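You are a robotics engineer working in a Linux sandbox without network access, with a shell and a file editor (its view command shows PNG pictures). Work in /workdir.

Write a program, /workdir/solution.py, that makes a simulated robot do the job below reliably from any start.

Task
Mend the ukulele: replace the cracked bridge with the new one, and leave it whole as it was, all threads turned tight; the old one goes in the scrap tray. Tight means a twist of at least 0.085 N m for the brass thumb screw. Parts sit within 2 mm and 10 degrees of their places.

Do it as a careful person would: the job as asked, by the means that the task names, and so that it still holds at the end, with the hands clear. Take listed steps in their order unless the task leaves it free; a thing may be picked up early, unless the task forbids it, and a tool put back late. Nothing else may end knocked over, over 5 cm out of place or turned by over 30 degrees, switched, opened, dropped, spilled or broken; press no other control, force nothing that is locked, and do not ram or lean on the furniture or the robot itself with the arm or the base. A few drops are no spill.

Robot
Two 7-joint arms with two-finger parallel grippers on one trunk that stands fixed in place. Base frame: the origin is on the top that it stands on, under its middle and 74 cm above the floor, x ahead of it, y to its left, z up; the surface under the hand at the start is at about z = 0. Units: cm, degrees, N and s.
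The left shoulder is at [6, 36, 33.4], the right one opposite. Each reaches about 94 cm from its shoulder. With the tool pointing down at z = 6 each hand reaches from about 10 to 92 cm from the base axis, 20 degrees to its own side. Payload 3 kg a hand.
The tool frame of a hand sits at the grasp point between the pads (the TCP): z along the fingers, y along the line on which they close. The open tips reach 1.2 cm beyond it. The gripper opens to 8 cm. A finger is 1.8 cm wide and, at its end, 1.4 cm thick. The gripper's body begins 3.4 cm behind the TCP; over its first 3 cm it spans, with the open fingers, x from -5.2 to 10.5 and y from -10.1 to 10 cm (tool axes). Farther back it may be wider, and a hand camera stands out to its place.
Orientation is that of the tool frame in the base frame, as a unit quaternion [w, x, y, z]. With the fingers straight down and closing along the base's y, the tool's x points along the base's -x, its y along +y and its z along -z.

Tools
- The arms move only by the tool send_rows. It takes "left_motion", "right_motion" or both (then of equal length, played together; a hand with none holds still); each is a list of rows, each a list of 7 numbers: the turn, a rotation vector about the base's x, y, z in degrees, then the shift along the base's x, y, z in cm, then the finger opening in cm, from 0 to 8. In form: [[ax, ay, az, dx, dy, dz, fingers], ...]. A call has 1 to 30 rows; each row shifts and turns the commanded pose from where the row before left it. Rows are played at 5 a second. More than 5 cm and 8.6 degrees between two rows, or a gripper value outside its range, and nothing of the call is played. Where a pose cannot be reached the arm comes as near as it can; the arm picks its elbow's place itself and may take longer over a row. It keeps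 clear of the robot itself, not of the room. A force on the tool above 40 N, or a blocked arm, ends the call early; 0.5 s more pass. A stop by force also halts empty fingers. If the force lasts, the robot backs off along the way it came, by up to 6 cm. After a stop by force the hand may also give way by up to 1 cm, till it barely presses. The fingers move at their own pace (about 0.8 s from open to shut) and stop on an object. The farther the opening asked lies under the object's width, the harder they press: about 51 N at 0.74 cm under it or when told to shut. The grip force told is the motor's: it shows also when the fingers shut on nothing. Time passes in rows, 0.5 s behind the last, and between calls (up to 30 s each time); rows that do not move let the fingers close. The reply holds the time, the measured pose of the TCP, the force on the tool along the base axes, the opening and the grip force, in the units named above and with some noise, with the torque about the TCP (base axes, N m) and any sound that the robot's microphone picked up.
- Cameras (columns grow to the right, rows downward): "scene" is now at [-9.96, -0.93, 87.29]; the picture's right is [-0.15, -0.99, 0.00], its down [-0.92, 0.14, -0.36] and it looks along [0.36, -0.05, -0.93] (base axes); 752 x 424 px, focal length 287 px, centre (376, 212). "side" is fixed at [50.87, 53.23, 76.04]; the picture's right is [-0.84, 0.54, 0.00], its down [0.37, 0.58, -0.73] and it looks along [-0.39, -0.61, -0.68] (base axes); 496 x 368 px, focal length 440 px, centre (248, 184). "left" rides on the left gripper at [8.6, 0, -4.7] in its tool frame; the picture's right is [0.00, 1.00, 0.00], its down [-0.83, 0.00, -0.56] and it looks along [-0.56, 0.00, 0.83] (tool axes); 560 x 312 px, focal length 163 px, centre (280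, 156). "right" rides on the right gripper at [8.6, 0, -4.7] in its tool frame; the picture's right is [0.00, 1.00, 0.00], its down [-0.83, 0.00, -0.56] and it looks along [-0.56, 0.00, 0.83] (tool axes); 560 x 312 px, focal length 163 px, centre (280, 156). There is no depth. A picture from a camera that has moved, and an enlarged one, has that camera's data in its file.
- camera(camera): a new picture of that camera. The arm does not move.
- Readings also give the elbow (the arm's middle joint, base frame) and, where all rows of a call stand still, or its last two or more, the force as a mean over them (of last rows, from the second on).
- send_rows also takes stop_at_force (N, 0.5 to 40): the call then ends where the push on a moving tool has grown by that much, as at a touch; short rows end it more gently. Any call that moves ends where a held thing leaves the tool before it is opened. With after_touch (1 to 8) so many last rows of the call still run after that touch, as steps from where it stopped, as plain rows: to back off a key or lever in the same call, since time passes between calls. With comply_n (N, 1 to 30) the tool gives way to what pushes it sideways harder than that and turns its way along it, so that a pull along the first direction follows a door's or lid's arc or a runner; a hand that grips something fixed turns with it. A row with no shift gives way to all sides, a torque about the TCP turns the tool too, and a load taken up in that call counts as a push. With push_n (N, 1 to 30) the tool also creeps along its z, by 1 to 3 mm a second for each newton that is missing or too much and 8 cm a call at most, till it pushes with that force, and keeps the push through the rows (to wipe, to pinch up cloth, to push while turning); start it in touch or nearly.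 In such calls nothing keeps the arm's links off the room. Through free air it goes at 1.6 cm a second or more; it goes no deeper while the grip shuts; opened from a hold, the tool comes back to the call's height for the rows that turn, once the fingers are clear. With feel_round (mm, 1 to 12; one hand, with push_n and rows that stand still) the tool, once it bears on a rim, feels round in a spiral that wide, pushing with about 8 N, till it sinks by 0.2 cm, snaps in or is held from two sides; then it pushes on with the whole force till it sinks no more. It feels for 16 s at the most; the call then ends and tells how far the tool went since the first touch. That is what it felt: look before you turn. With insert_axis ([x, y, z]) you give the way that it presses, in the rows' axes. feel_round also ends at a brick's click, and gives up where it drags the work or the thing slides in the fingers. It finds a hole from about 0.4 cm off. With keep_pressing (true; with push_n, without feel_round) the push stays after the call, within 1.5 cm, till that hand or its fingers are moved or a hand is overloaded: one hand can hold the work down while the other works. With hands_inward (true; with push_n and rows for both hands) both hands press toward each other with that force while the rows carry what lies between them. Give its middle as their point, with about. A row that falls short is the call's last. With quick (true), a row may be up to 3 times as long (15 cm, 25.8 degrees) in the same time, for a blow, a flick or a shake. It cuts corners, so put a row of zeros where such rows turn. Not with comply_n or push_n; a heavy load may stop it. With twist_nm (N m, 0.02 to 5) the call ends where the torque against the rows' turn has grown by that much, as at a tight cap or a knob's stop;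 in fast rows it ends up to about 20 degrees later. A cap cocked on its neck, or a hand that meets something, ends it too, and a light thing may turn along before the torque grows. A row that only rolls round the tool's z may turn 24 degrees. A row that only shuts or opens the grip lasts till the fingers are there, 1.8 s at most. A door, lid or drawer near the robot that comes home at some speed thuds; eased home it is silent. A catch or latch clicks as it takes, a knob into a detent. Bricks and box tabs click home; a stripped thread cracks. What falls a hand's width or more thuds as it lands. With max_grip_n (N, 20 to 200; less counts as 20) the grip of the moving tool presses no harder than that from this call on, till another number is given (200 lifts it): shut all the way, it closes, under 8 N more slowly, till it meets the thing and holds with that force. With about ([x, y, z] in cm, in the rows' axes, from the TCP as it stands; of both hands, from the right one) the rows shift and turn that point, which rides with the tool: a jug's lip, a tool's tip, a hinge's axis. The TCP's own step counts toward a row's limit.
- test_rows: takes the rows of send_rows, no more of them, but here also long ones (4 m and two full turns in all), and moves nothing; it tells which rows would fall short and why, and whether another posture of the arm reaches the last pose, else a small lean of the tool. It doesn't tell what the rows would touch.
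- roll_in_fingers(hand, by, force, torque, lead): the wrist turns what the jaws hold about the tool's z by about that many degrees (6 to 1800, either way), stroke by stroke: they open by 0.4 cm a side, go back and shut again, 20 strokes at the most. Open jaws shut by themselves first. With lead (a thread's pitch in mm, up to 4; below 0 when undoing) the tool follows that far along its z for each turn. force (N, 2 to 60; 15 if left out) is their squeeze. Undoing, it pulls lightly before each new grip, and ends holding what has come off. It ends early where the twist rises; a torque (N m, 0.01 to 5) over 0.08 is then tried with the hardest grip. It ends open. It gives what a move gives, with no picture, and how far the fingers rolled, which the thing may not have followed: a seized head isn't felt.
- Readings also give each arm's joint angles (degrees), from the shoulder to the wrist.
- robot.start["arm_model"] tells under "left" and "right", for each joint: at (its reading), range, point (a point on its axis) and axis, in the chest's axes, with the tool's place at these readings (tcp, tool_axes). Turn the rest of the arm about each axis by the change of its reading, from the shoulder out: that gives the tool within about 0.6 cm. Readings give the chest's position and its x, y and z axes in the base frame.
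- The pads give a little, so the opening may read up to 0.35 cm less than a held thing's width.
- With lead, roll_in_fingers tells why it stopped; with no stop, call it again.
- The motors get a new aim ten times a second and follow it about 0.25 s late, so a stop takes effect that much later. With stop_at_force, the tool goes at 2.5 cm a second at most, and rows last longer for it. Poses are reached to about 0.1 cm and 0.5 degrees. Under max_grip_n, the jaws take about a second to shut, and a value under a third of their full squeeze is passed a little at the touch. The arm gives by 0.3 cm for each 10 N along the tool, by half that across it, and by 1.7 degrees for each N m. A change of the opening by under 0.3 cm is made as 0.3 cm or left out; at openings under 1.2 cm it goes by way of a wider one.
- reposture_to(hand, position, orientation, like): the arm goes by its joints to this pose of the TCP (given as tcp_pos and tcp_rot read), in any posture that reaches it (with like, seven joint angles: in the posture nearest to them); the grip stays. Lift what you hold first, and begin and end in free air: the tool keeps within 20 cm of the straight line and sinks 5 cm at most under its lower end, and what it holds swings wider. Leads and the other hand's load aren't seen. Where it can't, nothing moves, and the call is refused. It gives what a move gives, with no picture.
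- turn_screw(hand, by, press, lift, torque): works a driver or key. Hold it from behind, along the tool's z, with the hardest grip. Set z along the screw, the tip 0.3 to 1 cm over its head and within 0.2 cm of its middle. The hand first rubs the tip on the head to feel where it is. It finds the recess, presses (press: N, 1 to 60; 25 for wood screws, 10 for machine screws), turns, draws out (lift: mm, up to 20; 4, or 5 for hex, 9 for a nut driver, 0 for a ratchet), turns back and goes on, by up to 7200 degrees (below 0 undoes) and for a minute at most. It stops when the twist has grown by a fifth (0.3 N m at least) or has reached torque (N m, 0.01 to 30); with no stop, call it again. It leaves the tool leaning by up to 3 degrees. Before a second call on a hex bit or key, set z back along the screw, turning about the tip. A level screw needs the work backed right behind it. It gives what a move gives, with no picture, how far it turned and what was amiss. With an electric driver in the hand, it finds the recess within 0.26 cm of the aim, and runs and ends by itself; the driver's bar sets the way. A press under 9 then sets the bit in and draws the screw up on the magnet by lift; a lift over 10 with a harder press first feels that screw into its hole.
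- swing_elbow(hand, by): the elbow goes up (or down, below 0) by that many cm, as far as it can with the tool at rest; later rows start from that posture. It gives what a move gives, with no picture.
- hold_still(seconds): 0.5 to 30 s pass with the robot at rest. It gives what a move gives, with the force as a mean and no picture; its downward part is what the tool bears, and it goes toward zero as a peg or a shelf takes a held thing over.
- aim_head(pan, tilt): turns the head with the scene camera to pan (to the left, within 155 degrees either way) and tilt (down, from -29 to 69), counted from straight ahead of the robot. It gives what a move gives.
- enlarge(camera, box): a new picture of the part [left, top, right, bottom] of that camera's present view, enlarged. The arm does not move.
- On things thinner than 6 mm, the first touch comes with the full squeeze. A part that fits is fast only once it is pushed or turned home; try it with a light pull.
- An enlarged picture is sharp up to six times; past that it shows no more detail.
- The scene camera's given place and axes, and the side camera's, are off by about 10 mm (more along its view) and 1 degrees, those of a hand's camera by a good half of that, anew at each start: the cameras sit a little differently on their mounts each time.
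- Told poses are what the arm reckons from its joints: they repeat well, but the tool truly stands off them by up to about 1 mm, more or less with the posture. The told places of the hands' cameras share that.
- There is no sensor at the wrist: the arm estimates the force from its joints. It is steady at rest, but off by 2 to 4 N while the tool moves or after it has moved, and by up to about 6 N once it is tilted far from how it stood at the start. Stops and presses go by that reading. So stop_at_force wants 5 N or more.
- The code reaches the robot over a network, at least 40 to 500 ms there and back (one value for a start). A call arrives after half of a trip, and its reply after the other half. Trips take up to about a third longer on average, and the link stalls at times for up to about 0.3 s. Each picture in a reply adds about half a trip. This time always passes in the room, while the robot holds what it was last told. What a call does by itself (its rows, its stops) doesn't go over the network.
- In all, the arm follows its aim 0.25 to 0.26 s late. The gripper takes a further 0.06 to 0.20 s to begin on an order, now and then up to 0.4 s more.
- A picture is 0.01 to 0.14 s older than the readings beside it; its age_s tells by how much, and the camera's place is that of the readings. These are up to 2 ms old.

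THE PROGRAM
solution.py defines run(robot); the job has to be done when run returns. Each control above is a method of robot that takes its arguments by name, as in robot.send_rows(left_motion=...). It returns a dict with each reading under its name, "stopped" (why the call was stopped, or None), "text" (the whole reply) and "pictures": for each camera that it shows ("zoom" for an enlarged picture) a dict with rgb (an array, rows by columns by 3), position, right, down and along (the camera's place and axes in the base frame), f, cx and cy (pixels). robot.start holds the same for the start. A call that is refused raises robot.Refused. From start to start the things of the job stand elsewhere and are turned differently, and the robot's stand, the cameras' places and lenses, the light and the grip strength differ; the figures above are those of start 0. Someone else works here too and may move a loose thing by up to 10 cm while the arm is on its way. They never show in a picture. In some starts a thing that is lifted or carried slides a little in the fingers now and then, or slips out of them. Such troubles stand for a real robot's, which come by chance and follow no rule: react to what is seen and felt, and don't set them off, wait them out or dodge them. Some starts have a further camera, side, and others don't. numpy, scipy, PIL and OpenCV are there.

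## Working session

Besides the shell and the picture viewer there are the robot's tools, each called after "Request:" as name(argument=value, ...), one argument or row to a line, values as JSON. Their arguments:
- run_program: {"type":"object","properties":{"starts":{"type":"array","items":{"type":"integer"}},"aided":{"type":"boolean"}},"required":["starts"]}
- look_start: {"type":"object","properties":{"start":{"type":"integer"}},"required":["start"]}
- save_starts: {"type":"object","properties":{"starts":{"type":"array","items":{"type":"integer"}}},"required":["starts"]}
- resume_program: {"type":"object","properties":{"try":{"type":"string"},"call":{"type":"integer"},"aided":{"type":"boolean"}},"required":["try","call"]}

Start 0 reads:
time: 0.0
left_tcp_pos: [49.23, 15.51, 34.4]
left_tcp_rot: [0.0, -0.001, 1.0, 0.0]
left_contact_force: [0.0, 0.0, 0.0]
left_ft_torque: [0.0, 0.0, 0.0]
left_grip_width: 8.01
left_gripper_force: 0.1
left_joint angles: [17.5, -12.4, 7.4, 130.6, 1.9, 61.7, 24.0]
left_elbow: [6.82, 34.61, 65.99]
right_tcp_pos: [54.98, -39.18, 30.98]
right_tcp_rot: [0.0, -0.001, 1.0, 0.0]
right_contact_force: [0.0, 0.0, 0.0]
right_ft_torque: [0.0, 0.0, 0.0]
right_grip_width: 8.01
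right_gripper_force: 0.0
right_joint angles: [-4.3, -8.2, 0.5, 131.5, 0.1, 56.7, -3.9]
right_elbow: [9.6, -36.2, 65.9]
chest position: [0.01, -0.02, 33.4]
chest axes: [[1.0, 0.0004, 0.0], [-0.0004, 1.0, 0.0], [0.0, 0.0, 1.0]]
head pan, tilt: [-8.7, 68.9]
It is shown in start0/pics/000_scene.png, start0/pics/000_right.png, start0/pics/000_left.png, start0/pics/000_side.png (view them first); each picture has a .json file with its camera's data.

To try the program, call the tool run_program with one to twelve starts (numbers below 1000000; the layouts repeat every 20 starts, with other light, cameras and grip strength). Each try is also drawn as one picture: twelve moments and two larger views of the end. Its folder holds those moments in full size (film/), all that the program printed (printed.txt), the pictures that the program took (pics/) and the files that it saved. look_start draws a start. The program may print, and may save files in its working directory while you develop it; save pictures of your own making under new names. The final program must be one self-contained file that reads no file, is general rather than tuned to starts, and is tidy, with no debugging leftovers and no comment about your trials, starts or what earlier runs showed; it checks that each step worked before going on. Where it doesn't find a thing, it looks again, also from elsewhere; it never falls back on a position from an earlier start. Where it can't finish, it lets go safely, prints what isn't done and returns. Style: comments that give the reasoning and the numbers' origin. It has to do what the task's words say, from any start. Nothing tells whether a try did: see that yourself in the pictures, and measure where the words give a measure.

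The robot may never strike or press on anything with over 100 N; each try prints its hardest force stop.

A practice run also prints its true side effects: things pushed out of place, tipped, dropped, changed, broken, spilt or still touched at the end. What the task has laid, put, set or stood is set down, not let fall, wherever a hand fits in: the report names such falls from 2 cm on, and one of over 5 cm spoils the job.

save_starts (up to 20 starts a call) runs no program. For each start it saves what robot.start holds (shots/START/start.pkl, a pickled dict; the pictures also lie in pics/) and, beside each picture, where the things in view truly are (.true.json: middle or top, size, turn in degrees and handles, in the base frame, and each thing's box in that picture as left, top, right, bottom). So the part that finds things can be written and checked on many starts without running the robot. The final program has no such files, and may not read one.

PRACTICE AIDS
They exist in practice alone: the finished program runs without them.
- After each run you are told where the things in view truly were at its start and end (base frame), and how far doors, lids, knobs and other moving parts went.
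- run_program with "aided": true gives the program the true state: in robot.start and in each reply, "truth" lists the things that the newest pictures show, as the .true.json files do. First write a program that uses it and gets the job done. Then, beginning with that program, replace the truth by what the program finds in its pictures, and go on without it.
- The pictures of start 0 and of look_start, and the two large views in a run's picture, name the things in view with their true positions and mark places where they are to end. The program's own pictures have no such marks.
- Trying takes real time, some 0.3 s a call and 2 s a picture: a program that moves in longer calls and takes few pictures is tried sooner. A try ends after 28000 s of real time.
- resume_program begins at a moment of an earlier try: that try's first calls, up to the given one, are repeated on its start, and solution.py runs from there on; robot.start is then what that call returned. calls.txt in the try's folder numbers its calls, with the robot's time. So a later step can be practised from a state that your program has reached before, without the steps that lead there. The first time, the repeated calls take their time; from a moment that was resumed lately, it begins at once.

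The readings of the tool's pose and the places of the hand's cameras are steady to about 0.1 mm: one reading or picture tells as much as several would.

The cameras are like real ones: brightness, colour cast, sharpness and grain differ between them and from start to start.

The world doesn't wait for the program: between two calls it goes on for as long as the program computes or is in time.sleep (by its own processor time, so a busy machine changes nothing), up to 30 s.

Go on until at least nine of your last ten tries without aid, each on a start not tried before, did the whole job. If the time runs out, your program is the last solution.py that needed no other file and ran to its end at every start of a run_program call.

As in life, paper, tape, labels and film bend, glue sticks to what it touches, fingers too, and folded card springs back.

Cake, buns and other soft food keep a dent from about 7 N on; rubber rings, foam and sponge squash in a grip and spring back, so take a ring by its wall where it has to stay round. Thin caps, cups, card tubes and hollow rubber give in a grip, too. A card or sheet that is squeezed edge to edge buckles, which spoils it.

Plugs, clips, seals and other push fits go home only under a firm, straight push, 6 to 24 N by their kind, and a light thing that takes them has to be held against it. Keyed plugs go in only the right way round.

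```bash
cd /workdir; ls -laR . | head -60; cat start0/pics/*.json; nproc; free -g; python3 -V
```

```text
.:
total 16
drwxr-xr-x  4 agent agent 4096 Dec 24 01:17 .
drwxr-xr-x 22 root  root  4096 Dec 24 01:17 ..
drwxr-xr-x  2 agent agent 4096 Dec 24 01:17 pics
drwxr-xr-x  3 agent agent 4096 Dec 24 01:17 start0

./pics:
total 8
drwxr-xr-x 2 agent agent 4096 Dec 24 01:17 .
drwxr-xr-x 4 agent agent 4096 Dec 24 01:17 ..

./start0:
total 12
drwxr-xr-x 3 agent agent 4096 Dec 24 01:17 .
drwxr-xr-x 4 agent agent 4096 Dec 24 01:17 ..
drwxr-xr-x 2 agent agent 4096 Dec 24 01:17 pics

./start0/pics:
total 1248
drwxr-xr-x 2 agent agent   4096 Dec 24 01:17 .
drwxr-xr-x 3 agent agent   4096 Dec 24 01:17 ..
-rw-r--r-- 1 agent agent    191 Jan  1  1970 000_left.json
-rw-r--r-- 1 agent agent 245996 Jan  1  1970 000_left.png
-rw-r--r-- 1 agent agent    193 Jan  1  1970 000_right.json
-rw-r--r-- 1 agent agent 221069 Jan  1  1970 000_right.png
-rw-r--r-- 1 agent agent    196 Jan  1  1970 000_scene.json
-rw-r--r-- 1 agent agent 495619 Jan  1  1970 000_scene.png
-rw-r--r-- 1 agent agent    194 Jan  1  1970 000_side.json
-rw-r--r-- 1 agent agent 279025 Jan  1  1970 000_side.png
{"position": [40.68, 15.5, 39.23], "right": [-0.0024, 1.0, -0.0022], "down": [0.827, 0.0033, 0.5621], "along": [0.5621, -0.0004, -0.827], "f": 162.6, "cx": 280.0, "cy": 156.0, "age_s": 0.028}{"position": [46.41, -39.16, 35.72], "right": [-0.0018, 1.0, -0.0017], "down": [0.8272, 0.0024, 0.562], "along": [0.562, -0.0003, -0.8272], "f": 162.6, "cx": 280.0, "cy": 156.0, "age_s": 0.026}{"position": [-9.96, -0.93, 87.29], "right": [-0.1516, -0.9884, 0.0], "down": [-0.9224, 0.1414, -0.3593], "along": [0.3552, -0.0545, -0.9332], "f": 287.3, "cx": 376.0, "cy": 212.0, "age_s": 0.038}{"position": [50.87, 53.23, 76.04], "right": [-0.8411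, 0.5409, 0.0], "down": [0.3704, 0.576, -0.7287], "along": [-0.3942, -0.6129, -0.6848], "f": 439.5, "cx": 248.0, "cy": 184.0, "age_s": 0.035}2
               total        used        free      shared  buff/cache   available
Mem:               3           0           3           0           0           3
Swap:              0           0           0
Python 3.13.15
```

View /workdir/start0/pics/000_scene.png

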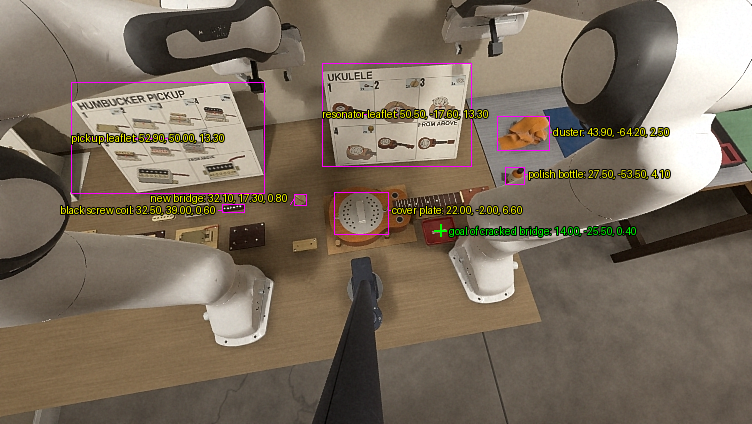

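View /workdir/start0/pics/000_right.png

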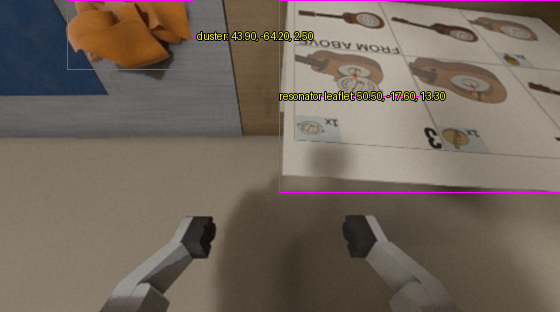

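View /workdir/start0/pics/000_left.png

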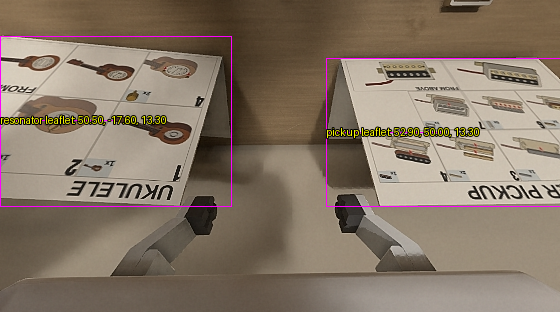

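View /workdir/start0/pics/000_side.png

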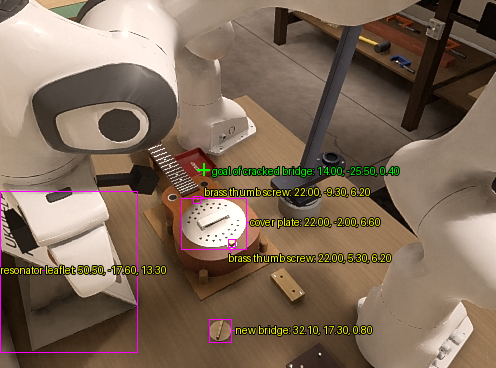

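Request:
save_starts(
  starts=[0,1,2,3,4,5,6,7,8,9,10,11,12,13,14,15,16,17,18,19],
)

```text
shots/0: start.pkl, pics/000_scene.true.json, pics/000_right.true.json, pics/000_left.true.json, pics/000_side.true.json
shots/1: start.pkl, pics/000_scene.true.json, pics/000_right.true.json, pics/000_left.true.json, pics/000_side.true.json
shots/2: start.pkl, pics/000_scene.true.json, pics/000_right.true.json, pics/000_left.true.json, pics/000_side.true.json
shots/3: start.pkl, pics/000_scene.true.json, pics/000_right.true.json, pics/000_left.true.json, pics/000_side.true.json
shots/4: start.pkl, pics/000_scene.true.json, pics/000_right.true.json, pics/000_left.true.json, pics/000_side.true.json
shots/5: start.pkl, pics/000_scene.true.json, pics/000_right.true.json, pics/000_left.true.json, pics/000_side.true.json
shots/6: start.pkl, pics/000_scene.true.json, pics/000_right.true.json, pics/000_left.true.json, pics/000_side.true.json
shots/7: start.pkl, pics/000_scene.true.json, pics/000_right.true.json, pics/000_left.true.json, pics/000_side.true.json
shots/8: start.pkl, pics/000_scene.true.json, pics/000_right.true.json, pics/000_left.true.json, pics/000_side.true.json
shots/9: start.pkl, pics/000_scene.true.json, pics/000_right.true.json, pics/000_left.true.json, pics/000_side.true.json
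shots/10: start.pkl, pics/000_scene.true.json, pics/000_right.true.json, pics/000_left.true.json, pics/000_side.true.json
shots/11: start.pkl, pics/000_scene.true.json, pics/000_right.true.json, pics/000_left.true.json, pics/000_side.true.json
shots/12: start.pkl, pics/000_scene.true.json, pics/000_right.true.json, pics/000_left.true.json, pics/000_side.true.json
shots/13: start.pkl, pics/000_scene.true.json, pics/000_right.true.json, pics/000_left.true.json, pics/000_side.true.json
shots/14: start.pkl, pics/000_scene.true.json, pics/000_right.true.json, pics/000_left.true.json, pics/000_side.true.json
shots/15: start.pkl, pics/000_scene.true.json, pics/000_right.true.json, pics/000_left.true.json, pics/000_side.true.json
shots/16: start.pkl, pics/000_scene.true.json, pics/000_right.true.json, pics/000_left.true.json, pics/000_side.true.json
shots/17: start.pkl, pics/000_scene.true.json, pics/000_right.true.json, pics/000_left.true.json, pics/000_side.true.json
shots/18: start.pkl, pics/000_scene.true.json, pics/000_right.true.json, pics/000_left.true.json, pics/000_side.true.json
shots/19: start.pkl, pics/000_scene.true.json, pics/000_right.true.json, pics/000_left.true.json, pics/000_side.true.json
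```

```bash
cd /workdir; cat > solution.py <<'E'
import numpy as np
from PIL import Image
def run(robot):
    print({k:v for k,v in robot.start.items() if k!='pictures'})
    print([m for m in dir(robot) if not m.startswith('_')])
    for i,b in enumerate([[315,55,480,175],[320,75,400,125],[370,70,470,125],[325,115,425,170],[280,170,480,270],[320,180,420,250],[285,188,315,212]]):
        r=robot.enlarge(camera='scene',box=b)
        print(r['text'], r['pictures']['zoom']['rgb'].shape)
    for b in [[140,150,320,350],[170,180,260,270],[200,315,240,345],[265,262,315,305]]:
        r=robot.enlarge(camera='side',box=b)
        print(r['text'], {k:v for k,v in r['pictures']['zoom'].items() if k!='rgb'},r['pictures']['zoom']['rgb'].shape)
E
```

```text
(no output)
```

Request:
run_program(
  starts=[0],
  aided=true,
)

```text
start 0: the program ran to its end; ended at 2 s after 11 calls; force stops 0; side effects: none; picture: runs/002_start0/film.png
truly, at the start (base frame, cm): new bridge middle [32.1, 17.3, 0.8], turned -45.0 degrees; cover plate middle [22.0, -2.0, 6.6], turned -90.0 degrees; brass thumb screw middle [22.0, 5.3, 6.2], turned -90.0 degrees; brass thumb screw middle [22.0, -9.3, 6.2], turned -90.0 degrees; scrap tray top [14.0, -25.5, 0.4], turned 90.0 degrees; resonator leaflet middle [50.5, -17.6, 13.3], turned -95.0 degrees; duster middle [43.9, -64.2, 2.5], its own corners [[45.2, -54.6, 0.1], [40.9, -63.3, 0.1], [43.8, -70.8, 0.1], [42.8, -60.4, 4.2]], 16% lying open; polish bottle middle [27.5, -53.5, 4.1], turned -90.0 degrees; pickup leaflet middle [52.9, 50.0, 13.3], turned -90.0 degrees; black screw coil middle [32.5, 39.0, 0.6], turned -90.0 degrees
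truly, at the end (base frame, cm): new bridge middle [32.1, 17.3, 0.8], turned -45.0 degrees; cover plate middle [22.0, -2.0, 6.6], turned -90.0 degrees; brass thumb screw middle [22.0, 5.3, 6.2], turned -90.0 degrees; brass thumb screw middle [22.0, -9.3, 6.2], turned -90.0 degrees; scrap tray top [14.0, -25.5, 0.4], turned 90.0 degrees; resonator leaflet middle [50.5, -17.6, 13.3], turned -95.0 degrees; duster middle [43.9, -64.2, 2.5], its own corners [[45.2, -54.6, 0.1], [40.9, -63.3, 0.1], [43.8, -70.8, 0.1], [42.8, -60.4, 4.2]], 16% lying open; polish bottle middle [27.5, -53.5, 4.1], turned -90.0 degrees; pickup leaflet middle [52.9, 50.0, 13.3], turned -90.0 degrees; black screw coil middle [32.5, 39.0, 0.6], turned -90.0 degrees
False, False, False, False, False, False], 'tcp': [49.24, 15.49, 0.99], 'tool_axes': [[-1.0, -0.0014, 0.0002], [-0.0014, 1.0, -0.0008], [-0.0002, -0.0008, -1.0]]}, 'right': {'at': [-4.32, -8.25, 0.55, 131.51, 0.08, 56.74, -3.87], 'range': [[-164.0, 164.0], [-99.0, 99.0], [-164.0, 164.0], [6.0, 174.0], [-164.0, 164.0], [-33.0, 179.0], [-209.0, 119.0]], 'point': [[6.0, -36.0, 0.0], [6.0, -36.0, 0.0], [1.48, -35.66, 31.28], [9.63, -36.19, 32.46], [46.18, -38.62, 18.29], [46.18, -38.62, 18.29], [54.96, -39.21, 7.59]], 'axis': [[0.0, 0.0, 1.0], [0.0752, 0.9972, 0.0], [-0.143, 0.0108, 0.9897], [0.0658, 0.9978, -0.0014], [0.8342, -0.0558, -0.5486], [0.0666, 0.9978, -0.0002], [-0.0002, -0.0002, -1.0]], 'slides': [False, False, False, False, False, False, False], 'tcp': [54.96, -39.21, -2.41], 'tool_axes': [[-1.0, -0.0009, 0.0002], [-0.0009, 1.0, -0.0002], [-0.0002, -0.0002, -1.0]]}}}
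['Refused', 'start']
3.53 times; it has an f, cx and cy of its own (424, 752, 3)
8.48 times; it has an f, cx and cy of its own (424, 752, 3)
7.52 times; it has an f, cx and cy of its own (424, 752, 3)
7.52 times; it has an f, cx and cy of its own (424, 752, 3)
3.76 times; it has an f, cx and cy of its own (424, 752, 3)
6.06 times; it has an f, cx and cy of its own (424, 752, 3)
16.00 times; it has an f, cx and cy of its own (424, 752, 3)
1.84 times; it has an f, cx and cy of its own {'position': array([50.87, 53.23, 76.04]), 'right': array([-0.8411,  0.5409,  0.    ]), 'down': array([ 0.3704,  0.576 , -0.7287]), 'along': array([-0.3942, -0.6129, -0.6848]), 'f': 808.6, 'cx': 281.1, 'cy': 62.6, 'age_s': 0.053} (368, 496, 3)
4.09 times; it has an f, cx and cy of its own {'position': array([50.87, 53.23, 76.04]), 'right': array([-0.8411,  0.5409,  0.    ]), 'down': array([ 0.3704,  0.576 , -0.7287]), 'along': array([-0.3942, -0.6129, -0.6848]), 'f': 1797.0, 'cx': 382.9, 'cy': 16.4, 'age_s': 0.05} (368, 496, 3)
12.27 times; it has an f, cx and cy of its own {'position': array([50.87, 53.23, 76.04]), 'right': array([-0.8411,  0.5409,  0.    ]), 'down': array([ 0.3704,  0.576 , -0.7287]), 'along': array([-0.3942, -0.6129, -0.6848]), 'f': 5391.0, 'cx': 591.5, 'cy': -1606.9, 'age_s': 0.037} (368, 496, 3)
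8.56 times; it has an f, cx and cy of its own {'position': array([50.87, 53.23, 76.04]), 'right': array([-0.8411,  0.5409,  0.    ]), 'down': array([ 0.3704,  0.576 , -0.7287]), 'along': array([-0.3942, -0.6129, -0.6848]), 'f': 3761.1, 'cx': -111.4, 'cy': -667.5, 'age_s': 0.048} (368, 496, 3)
```

```bash
cd /workdir; ls -R runs | head -60; cat runs/002_start0/printed.txt | head -c 7000; cat runs/002_start0/calls.txt; ls shots/*/pics | head -30; cat shots/0/pics/000_side.true.json
```

```text
runs:
002_start0

runs/002_start0:
calls.txt
film
film.png
pics
printed.txt
solution.py

runs/002_start0/film:
00_0s.png
01_0s.png
02_0s.png
03_0s.png
04_0s.png
05_0s.png
06_2s.png
07_2s.png
08_2s.png
09_2s.png
10_2s.png
11_2s.png

runs/002_start0/pics:
000_left.json
000_left.png
000_right.json
000_right.png
000_scene.json
000_scene.png
000_side.json
000_side.png
001_zoom.json
001_zoom.png
002_zoom.json
002_zoom.png
003_zoom.json
003_zoom.png
004_zoom.json
004_zoom.png
005_zoom.json
005_zoom.png
006_zoom.json
006_zoom.png
007_zoom.json
007_zoom.png
008_zoom.json
008_zoom.png
009_zoom.json
009_zoom.png
010_zoom.json
010_zoom.png
011_zoom.json
011_zoom.png
{'stopped': None, 'text': 'time: 0.0\nleft_tcp_pos: [49.23, 15.51, 34.4]\nleft_tcp_rot: [0.0, -0.001, 1.0, 0.0]\nleft_contact_force: [0.0, 0.0, 0.0]\nleft_ft_torque: [0.0, 0.0, 0.0]\nleft_grip_width: 8.01\nleft_gripper_force: 0.1\nleft_joint angles: [17.5, -12.4, 7.4, 130.6, 1.9, 61.7, 24.0]\nleft_elbow: [6.82, 34.61, 65.99]\nright_tcp_pos: [54.98, -39.18, 30.98]\nright_tcp_rot: [0.0, -0.001, 1.0, 0.0]\nright_contact_force: [0.0, 0.0, 0.0]\nright_ft_torque: [0.0, 0.0, 0.0]\nright_grip_width: 8.01\nright_gripper_force: 0.0\nright_joint angles: [-4.3, -8.2, 0.5, 131.5, 0.1, 56.7, -3.9]\nright_elbow: [9.6, -36.2, 65.9]\nchest position: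 [0.01, -0.02, 33.4]\nchest axes: [[1.0, 0.0004, 0.0], [-0.0004, 1.0, 0.0], [0.0, 0.0, 1.0]]\nhead pan, tilt: [-8.7, 68.9]', 'time': 0.0, 'left_tcp_pos': [49.23, 15.51, 34.4], 'left_tcp_rot': [0.0, -0.001, 1.0, 0.0], 'left_contact_force': [0.0, 0.0, 0.0], 'left_ft_torque': [0.0, 0.0, 0.0], 'left_grip_width': 8.01, 'left_gripper_force': 0.1, 'left_joint angles': [17.5, -12.4, 7.4, 130.6, 1.9, 61.7, 24.0], 'left_elbow': [6.82, 34.61, 65.99], 'right_tcp_pos': [54.98, -39.18, 30.98], 'right_tcp_rot': [0.0, -0.001, 1.0, 0.0], 'right_contact_force': [0.0, 0.0, 0.0], 'right_ft_torque': [0.0, 0.0, 0.0], 'right_grip_width': 8.01, 'right_gripper_force': 0.0, 'right_joint angles': [-4.3, -8.2, 0.5, 131.5, 0.1, 56.7, -3.9], 'right_elbow': [9.6, -36.2, 65.9], 'chest position': [0.01, -0.02, 33.4], 'chest axes': [[1.0, 0.0004, 0.0], [-0.0004, 1.0, 0.0], [0.0, 0.0, 1.0]], 'head pan, tilt': [-8.7, 68.9], 'truth': [{'name': 'new bridge', 'centre': [32.1, 17.3, 0.8], 'size': [4.0, 4.0, 1.6], 'yaw': -45.0, 'tilt': 0, 'foot_top_z': [0.0, 1.6]}, {'name': 'cover plate', 'centre': [22.0, -2.0, 6.6], 'size': [16.6, 13.6, 2.2], 'yaw': -90.0, 'tilt': 0, 'foot_top_z': [5.5, 7.7]}, {'name': 'brass thumb screw', 'centre': [22.0, 5.3, 6.2], 'size': [1.4, 1.4, 2.1], 'yaw': -90.0, 'tilt': 0, 'foot_top_z': [5.2, 7.3]}, {'name': 'brass thumb screw', 'centre': [22.0, -9.3, 6.2], 'size': [1.4, 1.4, 2.1], 'yaw': -90.0, 'tilt': 0, 'foot_top_z': [5.2, 7.3]}, {'name': 'scrap tray', 'top': [14.0, -25.5, 0.4], 'size': [9.0, 7.0], 'yaw': 90.0}, {'name': 'resonator leaflet', 'centre': [50.5, -17.6, 13.3], 'size': [42.0, 19.3, 26.5], 'yaw': -95.0, 'tilt': 0, 'foot_top_z': [0.0, 26.5]}, {'name': 'duster', 'centre': [43.9, -64.2, 2.5], 'corners': [[40.0, -54.4, 0.1], [42.4, -71.8, 0.5], [48.1, -71.1, 4.0], [45.2, -54.6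, 0.1]], 'top_z': 8.0, 'own_corners': [[45.2, -54.6, 0.1], [40.9, -63.3, 0.1], [43.8, -70.8, 0.1], [42.8, -60.4, 4.2]], 'lies_open': 0.16}, {'name': 'polish bottle', 'centre': [27.5, -53.5, 4.1], 'size': [3.2, 3.2, 8.2], 'yaw': -90.0, 'tilt': 0, 'foot_top_z': [0.0, 8.2]}, {'name': 'pickup leaflet', 'centre': [52.9, 50.0, 13.3], 'size': [42.0, 19.3, 26.5], 'yaw': -90.0, 'tilt': 0, 'foot_top_z': [0.0, 26.5]}, {'name': 'black screw coil', 'centre': [32.5, 39.0, 0.6], 'size': [6.8, 1.8, 1.1], 'yaw': -90.0, 'tilt': 0, 'foot_top_z': [0.0, 1.1]}], 'arm_model': {'left': {'at': [17.52, -12.4, 7.44, 130.6, 1.86, 61.71, 23.99], 'range': [[-164.0, 164.0], [-99.0, 99.0], [-164.0, 164.0], [6.0, 174.0], [-164.0, 164.0], [-33.0, 179.0], [-209.0, 119.0]], 'point': [[6.0, 36.0, 0.0], [6.0, 36.0, 0.0], [-0.47, 38.04, 30.87], [6.83, 34.62, 32.62], [41.2, 19.07, 21.69], [41.2, 19.07, 21.69], [49.24, 15.5, 10.99]], 'axis': [[0.0, 0.0, -1.0], [0.3011, 0.9536, 0.0], [0.2048, -0.0647, -0.9767], [0.4192, 0.9075, 0.0278], [-0.8049, 0.3573, 0.4739], [0.4054, 0.9142, -0.0008], [0.0002, 0.0008, 1.0]], 'slides': [False, False, False, False, False, False, False], 'tcp': [49.24, 15.49, 0.99], 'tool_axes': [[-1.0, -0.0014, 0.0002], [-0.0014, 1.0, -0.0008], [-0.0002, -0.0008, -1.0]]}, 'right': {'at': [-4.32, -8.25, 0.55, 131.51, 0.08, 56.74, -3.87], 'range': [[-164.0, 164.0], [-99.0, 99.0], [-164.0, 164.0], [6.0, 174.0], [-164.0, 164.0], [-33.0, 179.0], [-209.0, 119.0]], 'point': [[6.0, -36.0, 0.0], [6.0, -36.0, 0.0], [1.48, -35.66, 31.28], [9.63, -36.19, 32.46], [46.18, -38.62, 18.29], [46.18, -38.62, 18.29], [54.96, -39.21, 7.59]], 'axis': [[0.0, 0.0, 1.0], [0.0752, 0.9972, 0.0], [-0.143, 0.0108, 0.9897], [0.0658, 0.9978, -0.0014], [0.8342, -0.0558, -0.5486], [0.0666, 0.9978, -0.0002], [-0.0002, -0.0002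, -1.0]], 'slides': [False, False, False, False, False, False, False], 'tcp': [54.96, -39.21, -2.41], 'tool_axes': [[-1.0, -0.0009, 0.0002], [-0.0009, 1.0, -0.0002], [-0.0002, -0.0002, -1.0]]}}}
['Refused', 'start']
3.53 times; it has an f, cx and cy of its own (424, 752, 3)
8.48 times; it has an f, cx and cy of its own (424, 752, 3)
7.52 times; it has an f, cx and cy of its own (424, 752, 3)
7.52 times; it has an f, cx and cy of its own (424, 752, 3)
3.76 times; it has an f, cx and cy of its own (424, 752, 3)
6.06 times; it has an f, cx and cy of its own (424, 752, 3)
16.00 times; it has an f, cx and cy of its own (424, 752, 3)
1.84 times; it has an f, cx and cy of its own {'position': array([50.87, 53.23, 76.04]), 'right': array([-0.8411,  0.5409,  0.    ]), 'down': array([ 0.3704,  0.576 , -0.7287]), 'along': array([-0.3942, -0.6129, -0.6848]), 'f': 808.6, 'cx': 281.1, 'cy': 62.6, 'age_s': 0.053} (368, 496, 3)
4.09 times; it has an f, cx and cy of its own {'position': array([50.87, 53.23, 76.04]), 'right': array([-0.8411,  0.5409,  0.    ]), 'down': array([ 0.3704,  0.576 , -0.7287]), 'along': array([-0.3942, -0.6129, -0.6848]), 'f': 1797.0, 'cx': 382.9, 'cy': 16.4, 'age_s': 0.05} (368, 496, 3)
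12.27 times; it has an f, cx and cy of its own {'position': array([50.87, 53.23, 76.04]), 'right': array([-0.8411,  0.5409,  0.    ]), 'down': array([ 0.3704,  0.576 , -0.7287]), 'along': array([-0.3942, -0.6129, -0.6848]), 'f': 5391.0, 'cx': 591.5, 'cy': -1606.9, 'age_s': 0.037} (368, 496, 3)
8.56 times; it has an f, cx and cy of its own {'position': array([50.87, 53.23, 76.04]), 'right': array([-0.8411,  0.5409,  0.    ]), 'down': array([ 0.3704,  0.576 , -0.7287]), 'along': array([-0.3942, -0.6129, -0.6848]), 'f': 3761.1, 'cx': -111.4, 'cy': -667.5, 'age_s': 0.048} (368, 496, 3)
1 0.1 s enlarge
2 0.3 s enlarge
3 0.6 s enlarge
4 0.8 s enlarge
5 1.0 s enlarge
6 1.2 s enlarge
7 1.4 s enlarge
8 1.6 s enlarge
9 1.9 s enlarge
10 2.1 s enlarge
11 2.3 s enlarge
shots/0/pics:
000_left.json
000_left.png
000_left.true.json
000_right.json
000_right.png
000_right.true.json
000_scene.json
000_scene.png
000_scene.true.json
000_side.json
000_side.png
000_side.true.json

shots/1/pics:
000_left.json
000_left.png
000_left.true.json
000_right.json
000_right.png
000_right.true.json
000_scene.json
000_scene.png
000_scene.true.json
000_side.json
000_side.png
000_side.true.json

shots/10/pics:
000_left.json
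{"time_s": 0.0, "things": [{"name": "new bridge", "centre": [32.1, 17.3, 0.8], "size": [4.0, 4.0, 1.6], "yaw": -45.0, "tilt": 0, "foot_top_z": [0.0, 1.6], "box": [209, 319, 231, 342]}, {"name": "cover plate", "centre": [22.0, -2.0, 6.6], "size": [16.6, 13.6, 2.2], "yaw": -90.0, "tilt": 0, "foot_top_z": [5.5, 7.7], "box": [181, 198, 246, 249]}, {"name": "brass thumb screw", "centre": [22.0, 5.3, 6.2], "size": [1.4, 1.4, 2.1], "yaw": -90.0, "tilt": 0, "foot_top_z": [5.2, 7.3], "box": [228, 239, 235, 247]}, {"name": "brass thumb screw", "centre": [22.0, -9.3, 6.2], "size": [1.4, 1.4, 2.1], "yaw": -90.0, "tilt": 0, "foot_top_z": [5.2, 7.3], "box": [193, 196, 200, 203]}, {"name": "scrap tray", "top": [14.0, -25.5, 0.4], "size": [9.0, 7.0], "yaw": 90.0}, {"name": "resonator leaflet", "centre": [50.5, -17.6, 13.3], "size": [42.0, 19.3, 26.5], "yaw": -95.0, "tilt": 0, "foot_top_z": [0.0, 26.5], "box": [0, 191, 137, 352]}, {"name": "duster", "centre": [43.9, -64.2, 2.5], "corners": [[40.0, -54.4, 0.1], [42.4, -71.8, 0.5], [48.1, -71.1, 4.0], [45.2, -54.6, 0.1]], "top_z": 8.0, "own_corners": [[45.2, -54.6, 0.1], [40.9, -63.3, 0.1], [43.8, -70.8, 0.1], [42.8, -60.4, 4.2]], "lies_open": 0.16}, {"name": "polish bottle", "centre": [27.5, -53.5, 4.1], "size": [3.2, 3.2, 8.2], "yaw": -90.0, "tilt": 0, "foot_top_z": [0.0, 8.2]}, {"name": "pickup leaflet", "centre": [52.9, 50.0, 13.3], "size": [42.0, 19.3, 26.5], "yaw": -90.0, "tilt": 0, "foot_top_z": [0.0, 26.5]}, {"name": "black screw coil", "centre": [32.5, 39.0, 0.6], "size": [6.8, 1.8, 1.1], "yaw": -90.0, "tilt": 0, "foot_top_z": [0.0, 1.1]}]}
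```

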